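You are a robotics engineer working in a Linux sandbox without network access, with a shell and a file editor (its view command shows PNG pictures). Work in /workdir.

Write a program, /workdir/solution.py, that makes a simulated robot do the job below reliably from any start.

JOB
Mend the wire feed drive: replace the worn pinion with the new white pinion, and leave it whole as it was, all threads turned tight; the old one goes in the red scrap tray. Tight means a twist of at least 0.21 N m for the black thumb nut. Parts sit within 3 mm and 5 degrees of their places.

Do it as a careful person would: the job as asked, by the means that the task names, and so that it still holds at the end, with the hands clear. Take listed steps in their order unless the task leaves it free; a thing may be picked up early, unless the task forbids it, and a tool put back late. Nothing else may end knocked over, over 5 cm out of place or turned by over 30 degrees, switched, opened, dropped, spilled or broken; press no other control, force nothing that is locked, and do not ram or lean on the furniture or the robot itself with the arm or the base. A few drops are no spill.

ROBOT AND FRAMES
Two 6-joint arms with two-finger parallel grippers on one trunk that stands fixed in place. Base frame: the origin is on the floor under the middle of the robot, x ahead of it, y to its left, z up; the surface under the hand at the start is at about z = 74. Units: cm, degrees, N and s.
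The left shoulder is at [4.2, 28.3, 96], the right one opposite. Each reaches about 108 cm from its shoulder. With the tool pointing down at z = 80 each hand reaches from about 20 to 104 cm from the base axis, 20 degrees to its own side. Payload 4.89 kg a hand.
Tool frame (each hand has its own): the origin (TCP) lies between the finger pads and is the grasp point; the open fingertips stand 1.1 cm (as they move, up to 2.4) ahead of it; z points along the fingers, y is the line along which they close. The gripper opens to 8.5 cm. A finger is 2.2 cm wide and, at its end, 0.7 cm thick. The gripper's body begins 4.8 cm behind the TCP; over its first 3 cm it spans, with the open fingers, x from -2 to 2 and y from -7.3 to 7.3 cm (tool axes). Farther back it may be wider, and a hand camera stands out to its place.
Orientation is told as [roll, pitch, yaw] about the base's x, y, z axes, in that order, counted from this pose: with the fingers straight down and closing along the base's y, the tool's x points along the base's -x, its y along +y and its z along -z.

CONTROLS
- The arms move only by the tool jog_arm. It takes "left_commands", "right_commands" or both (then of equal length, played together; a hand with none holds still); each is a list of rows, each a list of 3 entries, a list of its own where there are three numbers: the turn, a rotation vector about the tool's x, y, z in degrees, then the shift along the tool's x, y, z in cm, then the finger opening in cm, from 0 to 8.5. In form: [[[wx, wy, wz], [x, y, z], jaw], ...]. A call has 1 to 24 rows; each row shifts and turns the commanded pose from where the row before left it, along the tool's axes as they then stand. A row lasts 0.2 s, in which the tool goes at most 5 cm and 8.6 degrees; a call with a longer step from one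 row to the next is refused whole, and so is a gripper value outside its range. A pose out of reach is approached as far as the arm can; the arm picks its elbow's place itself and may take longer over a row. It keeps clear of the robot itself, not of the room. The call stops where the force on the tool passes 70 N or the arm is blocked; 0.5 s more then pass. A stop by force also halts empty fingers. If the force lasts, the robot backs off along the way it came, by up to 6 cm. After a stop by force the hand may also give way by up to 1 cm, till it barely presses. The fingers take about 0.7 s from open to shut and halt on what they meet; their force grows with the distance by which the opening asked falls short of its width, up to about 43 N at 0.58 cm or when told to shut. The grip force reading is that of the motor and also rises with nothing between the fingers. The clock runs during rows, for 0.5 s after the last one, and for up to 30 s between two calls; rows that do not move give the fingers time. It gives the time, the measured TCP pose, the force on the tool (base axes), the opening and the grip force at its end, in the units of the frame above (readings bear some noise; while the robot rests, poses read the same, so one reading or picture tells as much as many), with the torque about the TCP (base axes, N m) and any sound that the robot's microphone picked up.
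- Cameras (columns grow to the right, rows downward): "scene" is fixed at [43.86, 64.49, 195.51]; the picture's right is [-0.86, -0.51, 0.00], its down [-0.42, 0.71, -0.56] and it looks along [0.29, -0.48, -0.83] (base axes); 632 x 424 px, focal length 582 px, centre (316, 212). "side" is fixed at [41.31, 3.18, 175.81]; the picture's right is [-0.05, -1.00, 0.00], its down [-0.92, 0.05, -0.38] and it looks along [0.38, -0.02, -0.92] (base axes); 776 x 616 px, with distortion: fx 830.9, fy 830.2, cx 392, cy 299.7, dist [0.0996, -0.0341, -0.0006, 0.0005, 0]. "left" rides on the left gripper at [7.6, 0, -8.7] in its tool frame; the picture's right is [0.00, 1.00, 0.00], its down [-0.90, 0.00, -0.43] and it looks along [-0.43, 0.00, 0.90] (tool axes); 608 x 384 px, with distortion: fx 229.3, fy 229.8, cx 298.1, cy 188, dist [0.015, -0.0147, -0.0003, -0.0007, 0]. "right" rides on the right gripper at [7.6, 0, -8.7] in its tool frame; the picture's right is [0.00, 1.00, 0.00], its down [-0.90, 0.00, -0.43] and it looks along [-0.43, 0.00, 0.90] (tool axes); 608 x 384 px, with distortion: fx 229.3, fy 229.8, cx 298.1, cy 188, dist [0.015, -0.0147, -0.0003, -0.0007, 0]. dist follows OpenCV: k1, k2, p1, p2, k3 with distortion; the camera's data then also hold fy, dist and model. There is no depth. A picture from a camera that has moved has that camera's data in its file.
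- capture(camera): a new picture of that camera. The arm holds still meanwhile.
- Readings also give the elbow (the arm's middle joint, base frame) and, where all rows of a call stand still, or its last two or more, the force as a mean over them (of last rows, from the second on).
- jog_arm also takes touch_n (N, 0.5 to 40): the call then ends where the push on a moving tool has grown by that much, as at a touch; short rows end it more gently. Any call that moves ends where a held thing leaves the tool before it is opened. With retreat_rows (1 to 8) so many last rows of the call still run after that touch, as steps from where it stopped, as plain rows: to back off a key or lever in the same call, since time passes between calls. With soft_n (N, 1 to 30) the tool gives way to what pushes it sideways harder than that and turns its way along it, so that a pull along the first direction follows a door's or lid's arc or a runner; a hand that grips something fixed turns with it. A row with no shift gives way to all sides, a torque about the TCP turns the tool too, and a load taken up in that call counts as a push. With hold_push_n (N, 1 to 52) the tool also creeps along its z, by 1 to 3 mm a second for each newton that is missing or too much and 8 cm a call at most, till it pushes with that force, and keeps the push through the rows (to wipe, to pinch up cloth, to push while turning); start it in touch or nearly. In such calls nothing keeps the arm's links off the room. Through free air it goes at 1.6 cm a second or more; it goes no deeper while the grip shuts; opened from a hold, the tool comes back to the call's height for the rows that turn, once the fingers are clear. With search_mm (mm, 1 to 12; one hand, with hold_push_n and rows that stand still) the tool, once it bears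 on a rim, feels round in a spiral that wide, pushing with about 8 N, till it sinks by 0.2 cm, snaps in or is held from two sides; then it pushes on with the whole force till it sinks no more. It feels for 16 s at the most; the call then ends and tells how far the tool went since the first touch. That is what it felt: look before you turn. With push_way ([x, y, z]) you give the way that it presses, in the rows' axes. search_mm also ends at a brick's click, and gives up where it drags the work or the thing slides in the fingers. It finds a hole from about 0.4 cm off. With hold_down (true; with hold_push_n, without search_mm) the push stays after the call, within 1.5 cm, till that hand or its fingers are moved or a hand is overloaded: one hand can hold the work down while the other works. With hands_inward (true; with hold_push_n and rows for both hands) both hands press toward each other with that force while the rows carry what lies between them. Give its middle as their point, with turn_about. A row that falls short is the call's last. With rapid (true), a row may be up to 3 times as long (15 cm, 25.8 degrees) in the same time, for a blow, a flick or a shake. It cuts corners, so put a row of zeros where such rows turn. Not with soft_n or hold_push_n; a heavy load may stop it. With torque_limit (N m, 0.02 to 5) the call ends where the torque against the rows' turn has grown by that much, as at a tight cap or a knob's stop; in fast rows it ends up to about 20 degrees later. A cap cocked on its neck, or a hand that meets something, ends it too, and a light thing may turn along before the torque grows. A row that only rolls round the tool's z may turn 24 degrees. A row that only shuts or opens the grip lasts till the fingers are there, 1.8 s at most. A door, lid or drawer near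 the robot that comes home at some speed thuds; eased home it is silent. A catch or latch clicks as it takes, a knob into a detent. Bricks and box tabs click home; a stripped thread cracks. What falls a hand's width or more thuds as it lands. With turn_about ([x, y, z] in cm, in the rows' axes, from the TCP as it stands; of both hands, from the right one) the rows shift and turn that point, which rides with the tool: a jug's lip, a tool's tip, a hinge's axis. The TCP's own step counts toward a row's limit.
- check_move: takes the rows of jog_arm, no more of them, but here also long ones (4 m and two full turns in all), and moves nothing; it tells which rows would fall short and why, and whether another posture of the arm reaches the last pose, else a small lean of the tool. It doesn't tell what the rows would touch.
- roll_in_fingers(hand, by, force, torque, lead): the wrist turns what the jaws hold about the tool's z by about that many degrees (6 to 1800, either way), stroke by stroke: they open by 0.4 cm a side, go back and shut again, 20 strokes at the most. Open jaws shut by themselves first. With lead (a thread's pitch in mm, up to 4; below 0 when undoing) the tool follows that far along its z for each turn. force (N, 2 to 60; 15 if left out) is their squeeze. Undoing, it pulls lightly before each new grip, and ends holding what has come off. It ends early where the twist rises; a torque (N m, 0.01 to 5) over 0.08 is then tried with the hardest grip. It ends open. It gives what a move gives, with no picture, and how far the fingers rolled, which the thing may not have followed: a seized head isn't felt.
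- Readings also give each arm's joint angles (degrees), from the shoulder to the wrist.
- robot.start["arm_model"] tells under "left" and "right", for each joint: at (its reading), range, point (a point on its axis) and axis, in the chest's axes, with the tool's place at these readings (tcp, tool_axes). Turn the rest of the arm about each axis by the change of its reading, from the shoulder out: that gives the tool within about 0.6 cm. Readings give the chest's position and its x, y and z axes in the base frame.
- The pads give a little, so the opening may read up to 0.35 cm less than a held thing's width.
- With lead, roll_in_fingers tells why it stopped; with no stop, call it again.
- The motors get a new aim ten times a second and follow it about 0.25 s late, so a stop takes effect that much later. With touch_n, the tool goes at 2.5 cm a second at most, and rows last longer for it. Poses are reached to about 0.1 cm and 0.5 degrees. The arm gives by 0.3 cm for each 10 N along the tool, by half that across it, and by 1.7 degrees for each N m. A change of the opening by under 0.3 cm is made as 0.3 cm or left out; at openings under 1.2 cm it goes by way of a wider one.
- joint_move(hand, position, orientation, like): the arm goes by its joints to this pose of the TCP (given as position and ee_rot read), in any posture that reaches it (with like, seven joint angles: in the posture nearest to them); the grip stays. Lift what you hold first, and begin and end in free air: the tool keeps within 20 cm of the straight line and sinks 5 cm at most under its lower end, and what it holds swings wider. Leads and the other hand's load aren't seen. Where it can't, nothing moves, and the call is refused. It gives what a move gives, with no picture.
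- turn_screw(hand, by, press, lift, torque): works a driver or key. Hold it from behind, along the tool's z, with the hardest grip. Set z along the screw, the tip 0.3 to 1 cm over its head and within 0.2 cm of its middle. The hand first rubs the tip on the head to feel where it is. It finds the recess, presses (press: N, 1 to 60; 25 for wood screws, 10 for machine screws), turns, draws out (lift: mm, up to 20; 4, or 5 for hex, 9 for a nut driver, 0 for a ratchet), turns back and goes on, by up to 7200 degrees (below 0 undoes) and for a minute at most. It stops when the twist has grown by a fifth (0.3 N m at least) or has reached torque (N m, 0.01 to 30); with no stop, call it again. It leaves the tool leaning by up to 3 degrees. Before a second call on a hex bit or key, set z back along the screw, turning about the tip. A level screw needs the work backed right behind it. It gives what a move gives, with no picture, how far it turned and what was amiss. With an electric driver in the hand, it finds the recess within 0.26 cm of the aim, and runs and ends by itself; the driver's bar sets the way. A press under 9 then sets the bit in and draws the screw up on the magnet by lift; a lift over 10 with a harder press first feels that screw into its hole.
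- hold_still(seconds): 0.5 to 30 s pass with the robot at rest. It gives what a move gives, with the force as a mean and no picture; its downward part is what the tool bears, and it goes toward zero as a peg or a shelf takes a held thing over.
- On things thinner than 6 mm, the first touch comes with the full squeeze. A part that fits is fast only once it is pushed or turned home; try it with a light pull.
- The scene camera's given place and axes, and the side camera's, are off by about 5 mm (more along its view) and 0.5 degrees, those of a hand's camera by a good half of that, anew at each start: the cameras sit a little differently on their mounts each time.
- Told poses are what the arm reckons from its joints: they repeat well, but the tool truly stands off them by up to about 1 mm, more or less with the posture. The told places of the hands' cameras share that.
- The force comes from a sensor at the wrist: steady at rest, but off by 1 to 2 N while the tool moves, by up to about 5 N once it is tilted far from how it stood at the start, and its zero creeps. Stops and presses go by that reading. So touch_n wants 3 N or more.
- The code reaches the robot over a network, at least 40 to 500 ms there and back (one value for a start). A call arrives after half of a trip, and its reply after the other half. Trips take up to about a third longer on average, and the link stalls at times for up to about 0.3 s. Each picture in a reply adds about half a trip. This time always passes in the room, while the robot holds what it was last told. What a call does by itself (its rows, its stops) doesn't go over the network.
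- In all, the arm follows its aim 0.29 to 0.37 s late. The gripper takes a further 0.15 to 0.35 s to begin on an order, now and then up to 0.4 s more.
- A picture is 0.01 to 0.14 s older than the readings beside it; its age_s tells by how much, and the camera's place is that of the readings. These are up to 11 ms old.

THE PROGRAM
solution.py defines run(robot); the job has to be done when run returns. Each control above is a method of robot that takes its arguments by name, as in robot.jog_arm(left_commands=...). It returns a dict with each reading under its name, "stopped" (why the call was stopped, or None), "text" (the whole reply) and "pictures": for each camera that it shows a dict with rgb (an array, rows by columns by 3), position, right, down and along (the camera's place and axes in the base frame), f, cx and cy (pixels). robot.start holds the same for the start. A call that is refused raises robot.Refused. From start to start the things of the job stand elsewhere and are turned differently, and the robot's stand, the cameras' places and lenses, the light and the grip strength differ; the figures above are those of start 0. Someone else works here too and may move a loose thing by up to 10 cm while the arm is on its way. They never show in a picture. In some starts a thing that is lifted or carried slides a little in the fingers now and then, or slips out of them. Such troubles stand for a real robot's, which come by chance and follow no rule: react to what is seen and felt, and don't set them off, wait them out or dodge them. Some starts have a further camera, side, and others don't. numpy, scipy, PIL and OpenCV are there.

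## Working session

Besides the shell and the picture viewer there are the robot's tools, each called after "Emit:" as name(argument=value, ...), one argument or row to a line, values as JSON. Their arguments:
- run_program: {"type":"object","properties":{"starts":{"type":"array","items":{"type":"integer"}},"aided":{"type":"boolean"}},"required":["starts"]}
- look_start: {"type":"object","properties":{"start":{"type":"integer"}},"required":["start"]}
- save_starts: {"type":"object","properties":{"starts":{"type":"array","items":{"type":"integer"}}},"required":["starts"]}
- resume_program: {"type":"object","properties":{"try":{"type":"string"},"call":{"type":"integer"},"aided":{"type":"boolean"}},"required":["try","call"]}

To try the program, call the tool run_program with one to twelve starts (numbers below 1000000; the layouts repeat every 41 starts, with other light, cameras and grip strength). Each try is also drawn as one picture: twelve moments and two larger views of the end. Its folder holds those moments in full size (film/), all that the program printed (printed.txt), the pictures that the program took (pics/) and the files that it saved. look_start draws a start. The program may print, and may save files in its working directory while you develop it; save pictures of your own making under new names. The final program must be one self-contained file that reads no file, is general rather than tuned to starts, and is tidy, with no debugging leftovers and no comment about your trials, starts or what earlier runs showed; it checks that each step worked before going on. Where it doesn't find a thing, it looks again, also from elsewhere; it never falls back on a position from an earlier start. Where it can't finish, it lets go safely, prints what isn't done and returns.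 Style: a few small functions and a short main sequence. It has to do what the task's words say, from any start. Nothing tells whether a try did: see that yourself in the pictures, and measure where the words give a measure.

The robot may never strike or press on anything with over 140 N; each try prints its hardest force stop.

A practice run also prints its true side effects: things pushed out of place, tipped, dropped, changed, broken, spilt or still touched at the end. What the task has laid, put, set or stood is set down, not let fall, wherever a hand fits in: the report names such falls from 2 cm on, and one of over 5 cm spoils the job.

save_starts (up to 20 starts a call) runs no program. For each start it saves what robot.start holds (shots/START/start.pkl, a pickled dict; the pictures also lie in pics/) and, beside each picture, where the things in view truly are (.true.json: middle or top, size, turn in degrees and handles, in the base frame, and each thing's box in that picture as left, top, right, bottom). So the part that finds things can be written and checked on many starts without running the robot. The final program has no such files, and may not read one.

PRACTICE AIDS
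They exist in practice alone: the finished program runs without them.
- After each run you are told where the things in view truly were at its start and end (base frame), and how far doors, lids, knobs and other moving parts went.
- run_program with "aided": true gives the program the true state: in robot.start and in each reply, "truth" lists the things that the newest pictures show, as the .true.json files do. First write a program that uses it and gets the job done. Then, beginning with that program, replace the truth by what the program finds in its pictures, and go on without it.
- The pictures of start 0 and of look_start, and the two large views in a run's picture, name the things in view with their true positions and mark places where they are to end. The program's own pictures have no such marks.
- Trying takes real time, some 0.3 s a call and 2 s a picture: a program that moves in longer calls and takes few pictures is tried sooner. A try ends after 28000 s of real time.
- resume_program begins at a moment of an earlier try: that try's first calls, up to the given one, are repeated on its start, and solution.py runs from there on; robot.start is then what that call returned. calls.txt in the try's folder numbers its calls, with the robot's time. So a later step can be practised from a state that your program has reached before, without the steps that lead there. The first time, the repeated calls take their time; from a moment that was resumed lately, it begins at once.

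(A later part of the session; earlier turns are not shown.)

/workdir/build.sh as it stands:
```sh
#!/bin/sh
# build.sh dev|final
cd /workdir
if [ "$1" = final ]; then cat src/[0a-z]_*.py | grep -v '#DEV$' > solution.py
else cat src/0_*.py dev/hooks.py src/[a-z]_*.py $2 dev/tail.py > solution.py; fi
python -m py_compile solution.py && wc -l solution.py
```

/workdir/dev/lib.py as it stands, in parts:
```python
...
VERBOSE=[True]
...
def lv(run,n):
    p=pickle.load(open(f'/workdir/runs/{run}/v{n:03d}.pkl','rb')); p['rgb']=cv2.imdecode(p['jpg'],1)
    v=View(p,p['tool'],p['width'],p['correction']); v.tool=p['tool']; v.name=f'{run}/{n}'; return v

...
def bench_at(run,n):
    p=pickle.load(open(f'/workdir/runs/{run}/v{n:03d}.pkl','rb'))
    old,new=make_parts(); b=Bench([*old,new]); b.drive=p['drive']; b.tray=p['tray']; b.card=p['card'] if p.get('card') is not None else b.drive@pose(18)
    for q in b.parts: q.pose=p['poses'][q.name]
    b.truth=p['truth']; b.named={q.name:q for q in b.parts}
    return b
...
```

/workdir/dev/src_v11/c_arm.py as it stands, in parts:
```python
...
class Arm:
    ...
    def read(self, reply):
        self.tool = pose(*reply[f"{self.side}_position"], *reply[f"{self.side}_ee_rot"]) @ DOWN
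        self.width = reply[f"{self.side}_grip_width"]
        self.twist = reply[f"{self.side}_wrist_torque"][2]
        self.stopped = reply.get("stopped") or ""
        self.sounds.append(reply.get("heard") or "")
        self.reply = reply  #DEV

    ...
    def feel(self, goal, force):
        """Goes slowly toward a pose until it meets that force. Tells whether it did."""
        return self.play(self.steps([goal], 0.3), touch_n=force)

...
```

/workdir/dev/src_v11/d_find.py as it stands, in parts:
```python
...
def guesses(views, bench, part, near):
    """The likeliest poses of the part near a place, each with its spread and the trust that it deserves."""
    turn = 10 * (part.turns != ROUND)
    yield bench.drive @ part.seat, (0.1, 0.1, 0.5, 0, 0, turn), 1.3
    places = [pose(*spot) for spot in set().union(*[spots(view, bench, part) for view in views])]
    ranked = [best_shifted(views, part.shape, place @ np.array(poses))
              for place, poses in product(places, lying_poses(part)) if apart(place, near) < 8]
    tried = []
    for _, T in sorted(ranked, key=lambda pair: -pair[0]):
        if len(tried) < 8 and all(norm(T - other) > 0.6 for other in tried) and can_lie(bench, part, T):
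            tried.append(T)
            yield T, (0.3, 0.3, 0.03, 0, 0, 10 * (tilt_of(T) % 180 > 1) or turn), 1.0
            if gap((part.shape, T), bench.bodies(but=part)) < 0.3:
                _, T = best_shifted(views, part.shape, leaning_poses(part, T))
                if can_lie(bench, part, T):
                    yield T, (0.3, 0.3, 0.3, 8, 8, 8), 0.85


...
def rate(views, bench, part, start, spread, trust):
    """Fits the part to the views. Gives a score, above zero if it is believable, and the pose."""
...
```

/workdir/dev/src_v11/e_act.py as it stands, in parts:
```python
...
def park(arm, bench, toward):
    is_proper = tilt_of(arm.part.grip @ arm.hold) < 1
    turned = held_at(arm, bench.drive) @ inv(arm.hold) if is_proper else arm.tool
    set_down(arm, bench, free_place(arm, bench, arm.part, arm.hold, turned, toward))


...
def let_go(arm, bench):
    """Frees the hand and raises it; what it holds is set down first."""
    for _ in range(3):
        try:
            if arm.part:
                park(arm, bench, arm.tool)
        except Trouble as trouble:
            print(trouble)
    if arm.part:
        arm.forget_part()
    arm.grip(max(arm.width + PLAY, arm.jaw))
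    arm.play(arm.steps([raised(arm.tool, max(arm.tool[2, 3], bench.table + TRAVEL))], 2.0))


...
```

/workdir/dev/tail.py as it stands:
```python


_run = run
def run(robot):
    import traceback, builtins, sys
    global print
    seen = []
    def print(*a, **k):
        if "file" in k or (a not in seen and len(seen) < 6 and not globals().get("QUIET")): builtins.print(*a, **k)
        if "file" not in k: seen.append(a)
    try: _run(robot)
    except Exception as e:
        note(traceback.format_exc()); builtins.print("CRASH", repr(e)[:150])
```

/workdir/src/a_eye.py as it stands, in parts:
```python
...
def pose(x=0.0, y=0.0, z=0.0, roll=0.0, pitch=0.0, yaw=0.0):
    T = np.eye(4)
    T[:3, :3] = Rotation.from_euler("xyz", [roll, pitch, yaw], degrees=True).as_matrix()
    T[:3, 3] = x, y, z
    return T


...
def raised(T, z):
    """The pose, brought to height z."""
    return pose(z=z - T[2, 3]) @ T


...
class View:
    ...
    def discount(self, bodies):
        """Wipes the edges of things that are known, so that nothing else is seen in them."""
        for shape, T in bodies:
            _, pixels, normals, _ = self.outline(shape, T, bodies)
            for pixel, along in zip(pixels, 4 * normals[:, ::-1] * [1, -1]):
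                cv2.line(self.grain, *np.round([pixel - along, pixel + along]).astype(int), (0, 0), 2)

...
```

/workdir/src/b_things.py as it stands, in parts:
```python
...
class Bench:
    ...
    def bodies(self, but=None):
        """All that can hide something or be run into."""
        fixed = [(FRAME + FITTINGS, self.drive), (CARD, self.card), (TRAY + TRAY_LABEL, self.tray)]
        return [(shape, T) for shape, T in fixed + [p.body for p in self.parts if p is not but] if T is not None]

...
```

```bash
cd /workdir; t=$(grep "TROUBLE the right thumb nut slipped" runs/043_start272/log.txt | head -1 | awk '{print $1}'); awk -v t=$t '$1>=t-2' runs/043_start272/log.txt | grep -v "view\|stroke\|unreach" | awk '/guess/ && !/truth/{n++; if(n>1) next} !/guess/{n=0} {print}' | grep -v "^ *[0-9.]* *\. [lr].* w 8\.[45]" | uniq -f1 | cut -c1-180 | head -120
```

```text
 968.2       . l [52.08  9.16 76.67  0.   -0.4   0.1 ] w 3.84 F [0.0, 0.2, 0.5] T 0.02 {'touch_n': 8}  
 969.5       . l [52.19  9.14 76.69  0.   -0.4   0.1 ] w 2.72 F [-0.1, -0.1, 0.5] T 0.03   
 969.5 INJECT right thumb nut [-0.   -3.26 13.66]
 969.5 TROUBLE the right thumb nut slipped from the fingers [-0.01 -3.27 16.32  0.1  -0.   -0.46]
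 976.1       . l [71.97  1.76 90.33  0.1  -0.   -0.5 ] w 4.8 F [-0.7, -0.1, 0.9] T 0.02   
 977.0       . l [71.97  1.77 91.56  0.1  -0.1  -0.5 ] w 4.8 F [0.3, -0.1, -0.5] T 0.0   
 977.0 == put_on ['right thumb nut']
 980.5   guess right thumb nut score -16 found 0.22 n 4 colour 0.03 tilt 96 [ -3.61  -4.63   9.35 102.38  59.4  -79.64] of 17
 980.5   guess truth black thumb nut [ 0.02  3.17 12.19] yaw 108.0 tilt 0
 980.5   guess truth black thumb nut [ 0.02 -3.23 12.89] yaw 139.0 tilt 0
 991.2   guess right thumb nut score -25 found 0.22 n -9 colour 0.83 tilt 0 [-0.02 -3.21 11.43  0.    0.   -0.  ] of 1
 991.2   guess truth black thumb nut [ 0.02  3.17 12.19] yaw 108.0 tilt 0
 991.2   guess truth black thumb nut [ 0.02 -3.23 12.89] yaw 139.0 tilt 0
1000.0   guess right thumb nut score -4 found 0.35 n 1 colour 0.84 tilt 0 [-0.01 -3.16 11.11  0.    0.   -0.  ] of 1
1000.0   guess truth black thumb nut [ 0.02  3.17 12.19] yaw 108.0 tilt 0
1000.0   guess truth black thumb nut [ 0.02 -3.23 12.89] yaw 139.0 tilt 0
1003.3   guess right thumb nut score -48 found 0.27 n -14 colour 0.88 tilt 0 [-0.03 -3.27 11.43  0.    0.   -0.  ] of 1
1003.3   guess truth black thumb nut [ 0.02  3.17 12.19] yaw 108.0 tilt 0
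1003.3   guess truth black thumb nut [ 0.02 -3.23 12.89] yaw 139.0 tilt 0
1014.5   guess truth black thumb nut [ 0.02  3.17 12.19] yaw 108.0 tilt 0
1014.5   guess truth black thumb nut [ 0.02 -3.23 12.89] yaw 139.0 tilt 0
1021.3   guess right thumb nut score -27 found 0.27 n 1 colour 0.01 tilt 90 [-40.17  16.53   1.37  -2.29  90.     0.  ] of 8
1021.3   guess truth black thumb nut [ 0.02  3.17 12.19] yaw 108.0 tilt 0
1021.3   guess truth black thumb nut [ 0.02 -3.23 12.89] yaw 139.0 tilt 0
1043.0   guess right thumb nut score 19 found 0.44 n 8 colour 0.96 tilt 162 [  -0.34   -3.21   14.18  179.36   18.28 -179.96] of 14
1043.0   guess truth black thumb nut [ 0.02  3.17 12.19] yaw 108.0 tilt 0
1043.0   guess truth black thumb nut [ 0.02 -3.23 12.89] yaw 139.0 tilt 0
1050.1   guess right thumb nut score -1 found 0.41 n 6 colour 0.04 tilt 82 [ -5.71  -4.22   9.06 -74.19  59.03 -76.29] of 17
1050.1   guess truth black thumb nut [ 0.02  3.17 12.19] yaw 108.0 tilt 0
1050.1   guess truth black thumb nut [ 0.02 -3.23 12.89] yaw 139.0 tilt 0
1057.8   guess right thumb nut score 38 found 0.46 n 26 colour 0.96 tilt 172 [  -0.17   -3.2    14.3   178.73    8.15 -179.94] of 17
1057.8   guess truth black thumb nut [ 0.02  3.17 12.19] yaw 108.0 tilt 0
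1057.8   guess truth black thumb nut [ 0.02 -3.23 12.89] yaw 139.0 tilt 0
1065.9   guess right thumb nut score -6 found 0.33 n 0 colour 0.04 tilt 31 [ 8.09 -7.87  8.41 -1.45 31.36  0.04] of 16
1065.9   guess truth black thumb nut [ 0.02  3.17 12.19] yaw 108.0 tilt 0
1065.9   guess truth black thumb nut [ 0.02 -3.23 12.89] yaw 139.0 tilt 0
1073.2   guess right thumb nut score 12 found 0.42 n 5 colour 0.96 tilt 163 [  -0.29   -3.2    14.12  179.77   16.51 -179.96] of 15
1073.2   guess truth black thumb nut [ 0.02  3.17 12.19] yaw 108.0 tilt 0
1073.2   guess truth black thumb nut [ 0.02 -3.23 12.89] yaw 139.0 tilt 0
1080.5   guess right thumb nut score -5 found 0.40 n -5 colour 0.64 tilt 0 [ 6.28 -6.35  7.09  0.    0.    0.04] of 17
1080.5   guess truth black thumb nut [ 0.02  3.17 12.19] yaw 108.0 tilt 0
1080.5   guess truth black thumb nut [ 0.02 -3.23 12.89] yaw 139.0 tilt 0
1088.3   guess right thumb nut score 21 found 0.41 n 19 colour 0.93 tilt 170 [  -0.21   -3.19   14.28  179.36   10.22 -179.9 ] of 16
1088.3   guess truth black thumb nut [ 0.02  3.17 12.19] yaw 108.0 tilt 0
1088.3   guess truth black thumb nut [ 0.02 -3.23 12.89] yaw 139.0 tilt 0
1096.5   guess right thumb nut score -6 found 0.32 n 1 colour 0.92 tilt 0 [-0.03 -3.23 11.14  0.    0.   -0.  ] of 17
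1096.5   guess truth black thumb nut [ 0.02  3.17 12.19] yaw 108.0 tilt 0
1096.5   guess truth black thumb nut [ 0.02 -3.23 12.89] yaw 139.0 tilt 0
1104.7   guess right thumb nut score 6 found 0.30 n 8 colour 0.96 tilt 0 [-0.01 -3.17 11.51  0.    0.   -0.  ] of 14
1104.7   guess truth black thumb nut [ 0.02  3.17 12.19] yaw 108.0 tilt 0
1104.7   guess truth black thumb nut [ 0.02 -3.23 12.89] yaw 139.0 tilt 0
1112.7   guess right thumb nut score -8 found 0.29 n 0 colour 0.04 tilt 27 [ 7.99 -7.74  8.42 -0.49 26.53  0.04] of 17
1112.7   guess truth black thumb nut [ 0.02  3.17 12.19] yaw 108.0 tilt 0
1112.7   guess truth black thumb nut [ 0.02 -3.23 12.89] yaw 139.0 tilt 0
1120.8   guess right thumb nut score -11 found 0.31 n -1 colour 0.96 tilt 0 [-0.01 -3.23 11.31  0.    0.   -0.  ] of 14
1120.8   guess truth black thumb nut [ 0.02  3.17 12.19] yaw 108.0 tilt 0
1120.8   guess truth black thumb nut [ 0.02 -3.23 12.89] yaw 139.0 tilt 0
1129.0   guess right thumb nut score -10 found 0.33 n 1 colour 0.06 tilt 34 [ 8.45  7.01  8.44 -0.63 33.56  0.05] of 17
1129.0   guess truth black thumb nut [ 0.02  3.17 12.19] yaw 108.0 tilt 0
1129.0   guess truth black thumb nut [ 0.02 -3.23 12.89] yaw 139.0 tilt 0
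1136.5   guess right thumb nut score -17 found 0.25 n -3 colour 0.75 tilt 0 [-0.05 -3.2  11.34  0.    0.   -0.  ] of 9
1136.5   guess truth black thumb nut [ 0.02  3.17 12.19] yaw 108.0 tilt 0
1136.5   guess truth black thumb nut [ 0.02 -3.23 12.89] yaw 139.0 tilt 0
1142.9   guess right thumb nut score -1 found 0.40 n 0 colour 0.92 tilt 72 [  5.02   6.3    8.25 -56.    55.45 -61.98] of 14
1142.9   guess truth black thumb nut [ 0.02  3.17 12.19] yaw 108.0 tilt 0
1142.9   guess truth black thumb nut [ 0.02 -3.23 12.89] yaw 139.0 tilt 0
1142.9 TROUBLE the left hand did not find the right thumb nut [ 5.94  1.99 17.44  0.1   0.2   0.14]
1148.4 == hand_over ['right thumb nut']
1160.7   guess right thumb nut score 9 found 0.42 n 2 colour 0.97 tilt 156 [  -0.49   -2.81   14.33 -164.42   18.56 -178.95] of 14
1160.7   guess truth black thumb nut [ 0.02  3.17 12.19] yaw 108.0 tilt 0
1160.7   guess truth black thumb nut [ 0.02 -3.23 12.89] yaw 139.0 tilt 0
1160.7 found right thumb nut [  -0.49   -2.81   14.33 -164.42   18.56 -178.95] tilt 156
1166.5 turn up right thumb nut 93 [ 71.46   1.52  89.13   0.   -30.    49.79] 2.97 [  0.   0.   0.   0.  60. -90.]
1186.5       . r [ 71.11   1.03  90.15  -0.5  -30.    50.1 ] w 4.13 F [0.7, 0.9, 0.7] T 0.0   
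1188.0       . r [ 71.46   1.55  89.07   0.1  -29.8   49.8 ] w 4.13 F [0.8, 0.8, 0.9] T 0.0 {'touch_n': 8}  
1189.3       . r [ 71.57   1.45  89.1   -0.1  -29.8   49.8 ] w 2.8 F [2.9, -1.2, 0.6] T -0.02   
1190.6       . r [ 71.58   1.45  89.09   0.   -29.8   49.8 ] w 2.8 F [1.3, -1.1, 0.4] T 0.04 {'touch_n': 10} stopped in row 4 (right hand): the force on the tool changed 
1191.5       . r [ 71.58   1.45  89.09   0.1  -29.8   49.7 ] w 2.8 F [2.0, -3.7, 0.6] T 0.03 {'touch_n': 15}  
1191.5 TROUBLE the right thumb nut does not come off [ -0.4   -3.58  15.08   0.1  -29.8   49.74]
1193.2       . r [ 71.58   1.45  89.09   0.1  -29.8   49.7 ] w 3.87 F [0.8, 0.2, 0.4] T 0.04   
1194.3       . r [ 71.46   1.58  91.54   0.1  -29.8   49.7 ] w 3.87 F [1.2, 0.5, -0.1] T 0.01   
1194.3 == put_on ['right thumb nut']
1198.6       . r [ 47.84 -53.99 106.92   0.2    0.1   -0.1 ] w 3.87 F [0.0, 0.6, 0.0] T 0.0   
1204.4   guess right thumb nut score 3 found 0.41 n -5 colour 0.96 tilt 90 [   1.33   -3.55   12.87 -166.06   90.      0.  ] of 13
1204.4   guess truth black thumb nut [ 0.02  3.17 12.19] yaw 108.0 tilt 0
1204.4   guess truth black thumb nut [ 0.02 -3.23 12.89] yaw 139.0 tilt 0
1204.4 found right thumb nut [   1.33   -3.55   12.87 -166.06   90.      0.  ] tilt 90
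1210.2 slide out right thumb nut [72.47  1.73 90.64  0.    0.    0.  ] [ 0.75 -1.3 ]
1240.7       . l [72.53  1.76 91.51 -0.1  -0.2   0.  ] w 0.0 F [0.2, 0.2, 0.6] T 0.03   
1242.4       . l [72.44  1.67 90.2   0.1   0.3   0.  ] w 0.0 F [0.5, 0.0, 0.9] T 0.04 {'touch_n': 5}  
1243.7       . l [72.44  1.67 93.19  0.1   0.3   0.  ] w 0.0 F [0.4, -0.6, 0.1] T 0.01   
1243.7 == put_on ['right thumb nut']
1247.0   guess right thumb nut score 7 found 0.39 n 8 colour 0.97 tilt 169 [  -0.16   -3.22   14.18  178.92   11.07 -179.98] of 14
1247.0   guess truth black thumb nut [ 0.02  3.17 12.19] yaw 108.0 tilt 0
1247.0   guess truth black thumb nut [ 0.02 -3.23 12.89] yaw 139.0 tilt 0
1247.0 found right thumb nut [  -0.16   -3.22   14.18  178.92   11.07 -179.98] tilt 169
1253.3 turn up right thumb nut 89 [  72.21    2.33   89.16    0.    -30.   -119.81] 2.72 [ 0.  0.  0. -0. 60. 90.]
1277.2       . l [  72.49    2.79   90.02    0.2   -30.3  -119.7 ] w 3.87 F [0.1, -0.7, -1.6] T 0.03   
1278.7       . l [  72.23    2.33   89.21    0.1   -29.8  -119.7 ] w 3.87 F [0.5, -0.6, -1.5] T 0.0 {'touch_n': 8}  
1280.0       . l [  72.27    2.32   89.23   -0.4   -29.8  -119.4 ] w 2.72 F [2.0, -1.0, -1.3] T 0.03   
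1281.4       . l [  72.28    2.32   89.23   -0.5   -29.8  -119.4 ] w 2.72 F [-1.3, -0.1, -0.8] T 0.06 {'touch_n': 10} stopped in row 4 (left hand): the force on the tool changed  
1282.3       . l [  72.27    2.32   89.23   -0.4   -29.8  -119.4 ] w 2.72 F [-0.1, -0.3, -1.3] T 0.05 {'touch_n': 15}  
1282.3 TROUBLE the right thumb nut does not come off [   0.29   -2.71   15.22   -0.4   -29.8  -119.36]
1283.5       . l [  72.27    2.33   89.23    0.1   -29.8  -119.7 ] w 3.84 F [0.3, -0.4, -1.3] T 0.03   
1284.6       . l [  72.26    2.35   91.53    0.1   -29.7  -119.7 ] w 3.81 F [-0.3, -0.8, -1.7] T 0.02   
1284.6 == put_on ['right thumb nut']
1293.5   guess right thumb nut score -12 found 0.26 n -5 colour 0.80 tilt 0 [-0.02 -3.19 11.48  0.    0.   -0.  ] of 1
1293.5   guess truth black thumb nut [ 0.02  3.17 12.19] yaw 108.0 tilt 0
1293.5   guess truth black thumb nut [ 0.02 -3.23 12.89] yaw 139.0 tilt 0
1302.5   guess right thumb nut score -1 found 0.37 n 2 colour 0.81 tilt 0 [-0.02 -3.18 11.16  0.    0.   -0.  ] of 1
1302.5   guess truth black thumb nut [ 0.02  3.17 12.19] yaw 108.0 tilt 0
1302.5   guess truth black thumb nut [ 0.02 -3.23 12.89] yaw 139.0 tilt 0
1306.1   guess right thumb nut score -49 found 0.20 n -13 colour 0.86 tilt 0 [-0.01 -3.23 11.36  0.    0.   -0.  ] of 1
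1306.1   guess truth black thumb nut [ 0.02  3.17 12.19] yaw 108.0 tilt 0
1306.1   guess truth black thumb nut [ 0.02 -3.23 12.89] yaw 139.0 tilt 0
1316.3   guess right thumb nut score 4 found 0.43 n -2 colour 0.88 tilt 30 [-0.04  8.    8.35 -0.8  30.02  0.04] of 11
1316.3   guess truth black thumb nut [ 0.02  3.17 12.19] yaw 108.0 tilt 0
1316.3   guess truth black thumb nut [ 0.02 -3.23 12.89] yaw 139.0 tilt 0
1323.1   guess right thumb nut score -1 found 0.49 n 2 colour 0.06 tilt 28 [ 7.45  7.21  8.38  0.03 28.16  0.04] of 15
1323.1   guess truth black thumb nut [ 0.02  3.17 12.19] yaw 108.0 tilt 0
```

```bash
cd /workdir; python - <<'E'
p='src/d_find.py'; s=open(p).read()
old='''    yield bench.drive @ part.seat, (0.1, 0.1, 0.5, 0, 0, turn), 1.3
'''
new='''    yield bench.drive @ part.seat, (0.1, 0.1, 0.5, 0, 0, turn), 1.3
    yield bench.drive @ part.seat @ pose(z=0.75), (0.1, 0.1, 0.2, 0, 0, turn), 1.15     # on its post, but not home
'''
assert old in s; open(p,'w').write(s.replace(old,new))
p='src/e_act.py'; s=open(p).read()
old='''    """Frees the hand and raises it; what it holds is set down first."""
    for _ in range(3):
        try:
            if arm.part:
                park(arm, bench, arm.tool)
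        except Trouble as trouble:
'''
new='''    """Frees the hand and raises it; what it holds is set down first, on a bare place or else on what is under it."""
    for tries_left in (3, 2, 1, 0):
        try:
            if arm.part and tries_left:
                park(arm, bench, arm.tool)
            elif arm.part:
                arm.feel(raised(arm.tool, bench.table), 4)
        except Trouble as trouble:
'''
assert old in s; open(p,'w').write(s.replace(old,new))
E
cd dev; cat > t34.py <<'E'
from lib import *
import lib, re, warnings; warnings.simplefilter('ignore')
VERBOSE[0]=False
cases=[]
for d in sorted(glob.glob('/workdir/runs/04[13]_*')+glob.glob('/workdir/runs/039_*')):
    n=0
    for l in open(d+'/log.txt'):
        m=re.search(r' view (\d+)',l)
        if m: n=int(m[1])
        m=re.search(r'^\s*[\d.]+ found (.*?) \[(.*)\] tilt (\d+)',l)
        if m:
            p=np.array(m[2].split(),float)
            if p[2]>6.9 and m[3]=='0' and abs(p[0])<4: cases.append((d.split('/')[-1],n,m[1],p[2]))
cases=cases[int(sys.argv[1])::2]
for run,n,name,z in cases:
    b=bench_at(run,n); p=b.named[name]; views=[lv(run,n-1),lv(run,n)]
    for v in views: v.discount(b.bodies(but=p))
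    g=guesses(views,b,p,b.drive); r=[rate(views,b,p,*next(g)) for k in range(2)]
    h=[(T-b.drive@p.seat)[2,3] for s,T in r]
    flag='  <<<' if r[1][0]>r[0][0] and abs(h[1])>0.2 else ''
    if flag or r[1][0]>0.6*r[0][0] and abs(h[1])>0.2: print(run,n,name,'seat %.0f at %.2f, raised %.0f at %.2f'%(r[0][0],h[0],r[1][0],h[1]),flag,flush=True)
print(len(cases),'cases')
E
(python t34.py 0 > /tmp/a0 & python t34.py 1 > /tmp/a1; wait); cat /tmp/a0 /tmp/a1; grep -n "view" ../runs/043_start272/log.txt | awk '$2>977 && $2<982'
```

```text
043_start272 161 right thumb nut seat 11 at -0.25, raised 77 at 0.82   <<<
84 cases
84 cases
626: 978.5 view 76
628: 980.5 view 77
```

```bash
cd /workdir; rm -rf dev/src_v12; cp -r src dev/src_v12; ./build.sh dev
```

```text
1292 solution.py
```

Emit:
run_program(
  starts=[273,1025,1029,1043,1063,1088,1092,1102],
  aided=true,
)

```text
start 273: the program ran to its end; ended at 1073 s after 509 calls; force stops 0; side effects: none; picture: runs/049_start273/film.png
truly, at the start (base frame, cm): white pinion middle [83.0, 21.5, 74.9], turned 179.0 degrees; brass wire guide middle [79.8, 0.0, 83.1], turned -90.0 degrees; red bearing bar middle [77.0, 0.0, 84.9], turned -90.0 degrees; steel feed roller middle [77.0, 3.2, 83.1], turned -90.0 degrees; steel feed roller middle [77.0, -3.2, 83.1], turned -90.0 degrees; black thumb nut middle [77.0, 3.2, 86.2], turned -90.0 degrees; black thumb nut middle [77.0, -3.2, 86.2], turned -90.0 degrees; worn pinion middle [77.0, 0.0, 82.0], turned -90.0 degrees; scrap top [80.0, -32.0, 74.4], turned -90.0 degrees; red scrap tray middle [80.0, -32.0, 75.5], turned -90.0 degrees
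truly, at the end (base frame, cm): white pinion middle [77.0, 0.0, 82.0], turned 174.0 degrees; brass wire guide middle [79.8, 0.0, 83.1], turned -90.0 degrees; red bearing bar middle [77.0, 0.0, 84.9], turned -90.0 degrees; steel feed roller middle [77.0, 3.2, 83.1], turned -90.0 degrees; steel feed roller middle [77.0, -3.2, 83.1], turned -91.0 degrees; black thumb nut middle [77.0, 3.2, 86.2], turned 113.0 degrees; black thumb nut middle [77.0, -3.2, 86.2], turned 114.0 degrees; worn pinion middle [79.7, -32.1, 75.3], turned -89.0 degrees; scrap top [80.0, -32.0, 74.4], turned -90.0 degrees; red scrap tray middle [80.0, -32.0, 75.5], turned -90.0 degrees

start 1025: the program ran to its end; ended at 1353 s after 509 calls; force stops 0; side effects: none; picture: runs/049_start1025/film.png
truly, at the start (base frame, cm): white pinion middle [77.7, 23.9, 74.9], turned 141.0 degrees; brass wire guide middle [79.9, 10.0, 83.1], turned -90.0 degrees; red bearing bar middle [77.0, 10.0, 84.9], turned -90.0 degrees; steel feed roller middle [77.0, 13.2, 83.1], turned -90.0 degrees; steel feed roller middle [77.0, 6.8, 83.1], turned -90.0 degrees; black thumb nut middle [77.0, 13.2, 86.2], turned -90.0 degrees; black thumb nut middle [77.0, 6.8, 86.2], turned -90.0 degrees; worn pinion middle [77.0, 10.0, 82.0], turned -90.0 degrees; scrap top [80.0, -22.0, 74.4], turned -90.0 degrees
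truly, at the end (base frame, cm): white pinion middle [77.0, 10.0, 82.0], turned -42.0 degrees; brass wire guide middle [79.8, 10.0, 83.1], turned -90.0 degrees; red bearing bar middle [77.0, 9.9, 84.9], turned -90.0 degrees; steel feed roller middle [77.0, 13.2, 83.1], turned -90.0 degrees; steel feed roller middle [77.0, 6.8, 83.1], turned -90.0 degrees; black thumb nut middle [77.0, 13.2, 86.2], turned 111.0 degrees; black thumb nut middle [77.0, 6.8, 86.2], turned 18.0 degrees; worn pinion middle [79.8, -22.0, 75.3], turned -90.0 degrees; scrap top [80.0, -22.0, 74.4], turned -90.0 degrees

start 1029: the program ran to its end; ended at 1246 s after 522 calls; force stops 0; side effects: none; picture: runs/049_start1029/film.png
truly, at the start (base frame, cm): white pinion middle [72.5, 22.4, 74.9], turned -108.0 degrees; brass wire guide middle [74.8, 0.0, 83.1], turned -90.0 degrees; red bearing bar middle [72.0, 0.0, 84.9], turned -90.0 degrees; steel feed roller middle [72.0, 3.2, 83.1], turned -90.0 degrees; steel feed roller middle [72.0, -3.2, 83.1], turned -90.0 degrees; black thumb nut middle [72.0, 3.2, 86.2], turned -90.0 degrees; black thumb nut middle [72.0, -3.2, 86.2], turned -90.0 degrees; worn pinion middle [72.0, 0.0, 82.0], turned -90.0 degrees; scrap top [75.0, -32.0, 74.4], turned -90.0 degrees; red scrap tray middle [75.0, -32.0, 75.5], turned -90.0 degrees
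truly, at the end (base frame, cm): white pinion middle [72.0, 0.0, 82.0], turned -115.0 degrees; brass wire guide middle [74.8, 0.0, 83.1], turned -90.0 degrees; red bearing bar middle [72.1, 0.0, 84.9], turned -90.0 degrees; steel feed roller middle [72.0, 3.2, 83.1], turned -90.0 degrees; steel feed roller middle [72.0, -3.2, 83.1], turned -90.0 degrees; black thumb nut middle [72.0, 3.2, 86.2], turned 110.0 degrees; black thumb nut middle [72.0, -3.2, 86.2], turned 16.0 degrees; worn pinion middle [74.7, -32.1, 75.3], turned -90.0 degrees; scrap top [75.0, -32.0, 74.4], turned -90.0 degrees; red scrap tray middle [75.0, -32.0, 75.5], turned -90.0 degrees

start 1043: the program ran to its end; ended at 1193 s after 553 calls; force stops 0; side effects: none; picture: runs/049_start1043/film.png
truly, at the start (base frame, cm): white pinion middle [89.6, 36.4, 74.9], turned 41.0 degrees; brass wire guide middle [84.9, 10.0, 83.1], turned -90.0 degrees; red bearing bar middle [82.0, 10.0, 84.9], turned -90.0 degrees; steel feed roller middle [82.0, 13.2, 83.1], turned -90.0 degrees; steel feed roller middle [82.0, 6.8, 83.1], turned -90.0 degrees; black thumb nut middle [82.0, 13.2, 86.2], turned -90.0 degrees; black thumb nut middle [82.0, 6.8, 86.2], turned -90.0 degrees; worn pinion middle [82.0, 10.0, 82.0], turned -90.0 degrees; scrap top [85.0, -22.0, 74.4], turned -90.0 degrees
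truly, at the end (base frame, cm): white pinion middle [82.0, 10.0, 82.0], turned 7.0 degrees; brass wire guide middle [84.9, 10.0, 83.1], turned -90.0 degrees; red bearing bar middle [82.0, 10.0, 84.9], turned -90.0 degrees; steel feed roller middle [82.0, 13.2, 83.1], turned -90.0 degrees; steel feed roller middle [82.0, 6.8, 83.1], turned -91.0 degrees; black thumb nut middle [82.0, 13.2, 86.2], turned 112.0 degrees; black thumb nut middle [82.0, 6.8, 86.2], turned 107.0 degrees; worn pinion middle [84.8, -22.0, 75.3], turned -90.0 degrees; scrap top [85.0, -22.0, 74.4], turned -90.0 degrees
the right feed roller slipped from the fingers
the right feed roller slipped from the fingers
the white pinion slipped from the fingers
the wire guide slipped from the fingers

start 1063: the program ran to its end; ended at 1330 s after 559 calls; force stops 0; side effects: none; picture: runs/049_start1063/film.png
truly, at the start (base frame, cm): white pinion middle [61.7, 17.7, 74.9], turned -142.0 degrees; brass wire guide middle [74.8, 5.0, 83.1], turned -90.0 degrees; red bearing bar middle [72.0, 5.0, 84.9], turned -90.0 degrees; steel feed roller middle [72.0, 8.2, 83.1], turned -90.0 degrees; steel feed roller middle [72.0, 1.8, 83.1], turned -90.0 degrees; black thumb nut middle [72.0, 8.2, 86.2], turned -90.0 degrees; black thumb nut middle [72.0, 1.8, 86.2], turned -90.0 degrees; worn pinion middle [72.0, 5.0, 82.0], turned -90.0 degrees; scrap top [75.0, -27.0, 74.4], turned -90.0 degrees; red scrap tray middle [75.0, -27.0, 75.5], turned -90.0 degrees
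truly, at the end (base frame, cm): white pinion middle [72.0, 5.0, 82.0], turned -162.0 degrees; brass wire guide middle [74.9, 5.0, 83.1], turned -89.0 degrees; red bearing bar middle [72.0, 5.0, 84.9], turned -90.0 degrees; steel feed roller middle [72.0, 8.2, 83.1], turned -84.0 degrees; steel feed roller middle [72.0, 1.8, 83.1], turned -90.0 degrees; black thumb nut middle [72.0, 8.2, 86.2], turned 111.0 degrees; black thumb nut middle [72.0, 1.8, 86.2], turned 108.0 degrees; worn pinion middle [74.6, -27.0, 75.3], turned -89.0 degrees; scrap top [75.0, -27.0, 74.4], turned -90.0 degrees; red scrap tray middle [75.0, -27.0, 75.5], turned -90.0 degrees
the white pinion slipped from the fingers
the fingers missed the left feed roller
the right feed roller slipped from the fingers

start 1088: the program ran to its end; ended at 1218 s after 530 calls; force stops 0; side effects: none; picture: runs/049_start1088/film.png
truly, at the start (base frame, cm): white pinion middle [66.6, 27.9, 74.9], turned 136.0 degrees; brass wire guide middle [69.9, 10.0, 83.1], turned -90.0 degrees; red bearing bar middle [67.0, 10.0, 84.9], turned -90.0 degrees; steel feed roller middle [67.0, 13.2, 83.1], turned -90.0 degrees; steel feed roller middle [67.0, 6.8, 83.1], turned -90.0 degrees; black thumb nut middle [67.0, 13.2, 86.2], turned -90.0 degrees; black thumb nut middle [67.0, 6.8, 86.2], turned -90.0 degrees; worn pinion middle [67.0, 10.0, 82.0], turned -90.0 degrees; scrap top [70.0, -22.0, 74.4], turned -90.0 degrees; red scrap tray middle [70.0, -22.0, 75.5], turned -90.0 degrees
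truly, at the end (base frame, cm): white pinion middle [67.0, 10.0, 82.0], turned 150.0 degrees; brass wire guide middle [69.9, 10.0, 83.1], turned -90.0 degrees; red bearing bar middle [67.0, 10.0, 84.9], turned -90.0 degrees; steel feed roller middle [67.0, 13.2, 83.1], turned -90.0 degrees; steel feed roller middle [67.0, 6.8, 83.1], turned -90.0 degrees; black thumb nut middle [67.0, 13.2, 86.2], turned 104.0 degrees; black thumb nut middle [67.0, 6.8, 86.2], turned 14.0 degrees; worn pinion middle [69.7, -22.1, 75.3], turned -90.0 degrees; scrap top [70.0, -22.0, 74.4], turned -90.0 degrees; red scrap tray middle [70.0, -22.0, 75.5], turned -90.0 degrees
the fingers missed the left thumb nut

start 1092: the program ran to its end; ended at 1412 s after 572 calls; force stops 0; side effects: none; picture: runs/049_start1092/film.png
truly, at the start (base frame, cm): white pinion middle [65.4, 25.0, 74.9], turned -176.0 degrees; brass wire guide middle [74.9, 5.0, 83.1], turned -90.0 degrees; red bearing bar middle [72.0, 5.0, 84.9], turned -90.0 degrees; steel feed roller middle [72.0, 8.2, 83.1], turned -90.0 degrees; steel feed roller middle [72.0, 1.8, 83.1], turned -90.0 degrees; black thumb nut middle [72.0, 8.2, 86.2], turned -90.0 degrees; black thumb nut middle [72.0, 1.8, 86.2], turned -90.0 degrees; worn pinion middle [72.0, 5.0, 82.0], turned -90.0 degrees; scrap top [75.0, -27.0, 74.4], turned -90.0 degrees; red scrap tray middle [75.0, -27.0, 75.5], turned -90.0 degrees
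truly, at the end (base frame, cm): white pinion middle [72.0, 5.0, 82.0], turned 174.0 degrees; brass wire guide middle [74.8, 5.0, 83.1], turned -90.0 degrees; red bearing bar middle [72.0, 5.0, 84.9], turned -90.0 degrees; steel feed roller middle [72.0, 8.2, 83.1], turned -90.0 degrees; steel feed roller middle [72.0, 1.8, 83.1], turned -90.0 degrees; black thumb nut middle [72.0, 8.2, 86.2], turned 116.0 degrees; black thumb nut middle [72.0, 1.8, 86.2], turned 113.0 degrees; worn pinion middle [74.6, -27.2, 75.3], turned -90.0 degrees; scrap top [75.0, -27.0, 74.4], turned -90.0 degrees; red scrap tray middle [75.0, -27.0, 75.5], turned -90.0 degrees
the wire guide slipped from the fingers
the bearing bar slipped from the fingers
the bearing bar slipped from the fingers
the bearing bar slipped from the fingers

start 1102: the program ran to its end; ended at 1222 s after 510 calls; force stops 0; side effects: none; picture: runs/049_start1102/film.png
truly, at the start (base frame, cm): white pinion middle [84.9, 28.6, 74.9], turned 118.0 degrees; brass wire guide middle [89.9, 10.0, 83.1], turned -90.0 degrees; red bearing bar middle [87.0, 10.0, 84.9], turned -90.0 degrees; steel feed roller middle [87.0, 13.2, 83.1], turned -90.0 degrees; steel feed roller middle [87.0, 6.8, 83.1], turned -90.0 degrees; black thumb nut middle [87.0, 13.2, 86.2], turned -90.0 degrees; black thumb nut middle [87.0, 6.8, 86.2], turned -90.0 degrees; worn pinion middle [87.0, 10.0, 82.0], turned -90.0 degrees; scrap top [90.0, -22.0, 74.4], turned -90.0 degrees
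truly, at the end (base frame, cm): white pinion middle [87.0, 10.0, 82.0], turned 126.0 degrees; brass wire guide middle [89.9, 10.0, 83.1], turned -90.0 degrees; red bearing bar middle [87.1, 10.0, 84.9], turned -90.0 degrees; steel feed roller middle [87.0, 13.2, 83.1], turned -90.0 degrees; steel feed roller middle [87.0, 6.7, 83.1], turned -90.0 degrees; black thumb nut middle [87.0, 13.2, 86.2], turned 12.0 degrees; black thumb nut middle [87.0, 6.8, 86.2], turned 110.0 degrees; worn pinion middle [89.7, -22.0, 75.3], turned -90.0 degrees; scrap top [90.0, -22.0, 74.4], turned -90.0 degrees
```

```bash
cd /workdir && cat build.sh && ls src dev && diff -r src dev/src_v12 && echo same && ./build.sh final && wc -l solution.py && awk 'length>120' solution.py | head; grep -n "DEV\|note(\|open(\|truth\|pickle\|imwrite" solution.py | head -20; python -m pyflakes solution.py 2>&1 | head
```

```text
#!/bin/sh
# build.sh dev|final
cd /workdir
if [ "$1" = final ]; then cat src/[0a-z]_*.py | grep -v '#DEV$' > solution.py
else cat src/0_*.py dev/hooks.py src/[a-z]_*.py $2 dev/tail.py > solution.py; fi
python -m py_compile solution.py && wc -l solution.py
dev:
base.py
bench1.py
bench2.out
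bench2.py
calib.pkl
cases.pkl
cases.py
draw.py
e1.py
e2.py
e3.py
e4.py
e5.py
e6.py
e7.py
e8.py
ev.py
eye.py
final_022.py
final_035.py
fit1.py
fit2.py
hooks.py
last.pkl
last_before.pkl
lg.sh
lib.py
light.pkl
mkres.py
mont.py
neg.pkl
neg.py
pairs.pkl
pr_of.py
see.py
show.py
show2.py
src_v1
src_v10
src_v11
src_v12
src_v2
src_v3
src_v4
src_v5
src_v6
src_v7
src_v8
src_v9
t1.py
t10.py
t11.py
t12.py
t13.py
t14.py
t15.py
t16.py
t17.py
t18.py
t19.pkl
t19.py
t2.py
t20.py
t21.py
t22.py
t23.py
t24.py
t25.py
t26.py
t27.py
t27a.out
t27b.out
t28.py
t3.py
t30.py
t31.py
t32.py
t33.py
t34.py
t4.py
t5.py
t6.py
t7.py
t8.py
t9.py
tail.py
tr.py
tune.py
wide.pkl
x_break.py
x_flip.py
x_resume.py
x_slip.py
x_state.py
x_upright.py

src:
0_head.py
a_eye.py
b_things.py
c_arm.py
d_find.py
e_act.py
z_job.py
same
1220 solution.py
1220 solution.py
python3.13: No module named pyflakes
```

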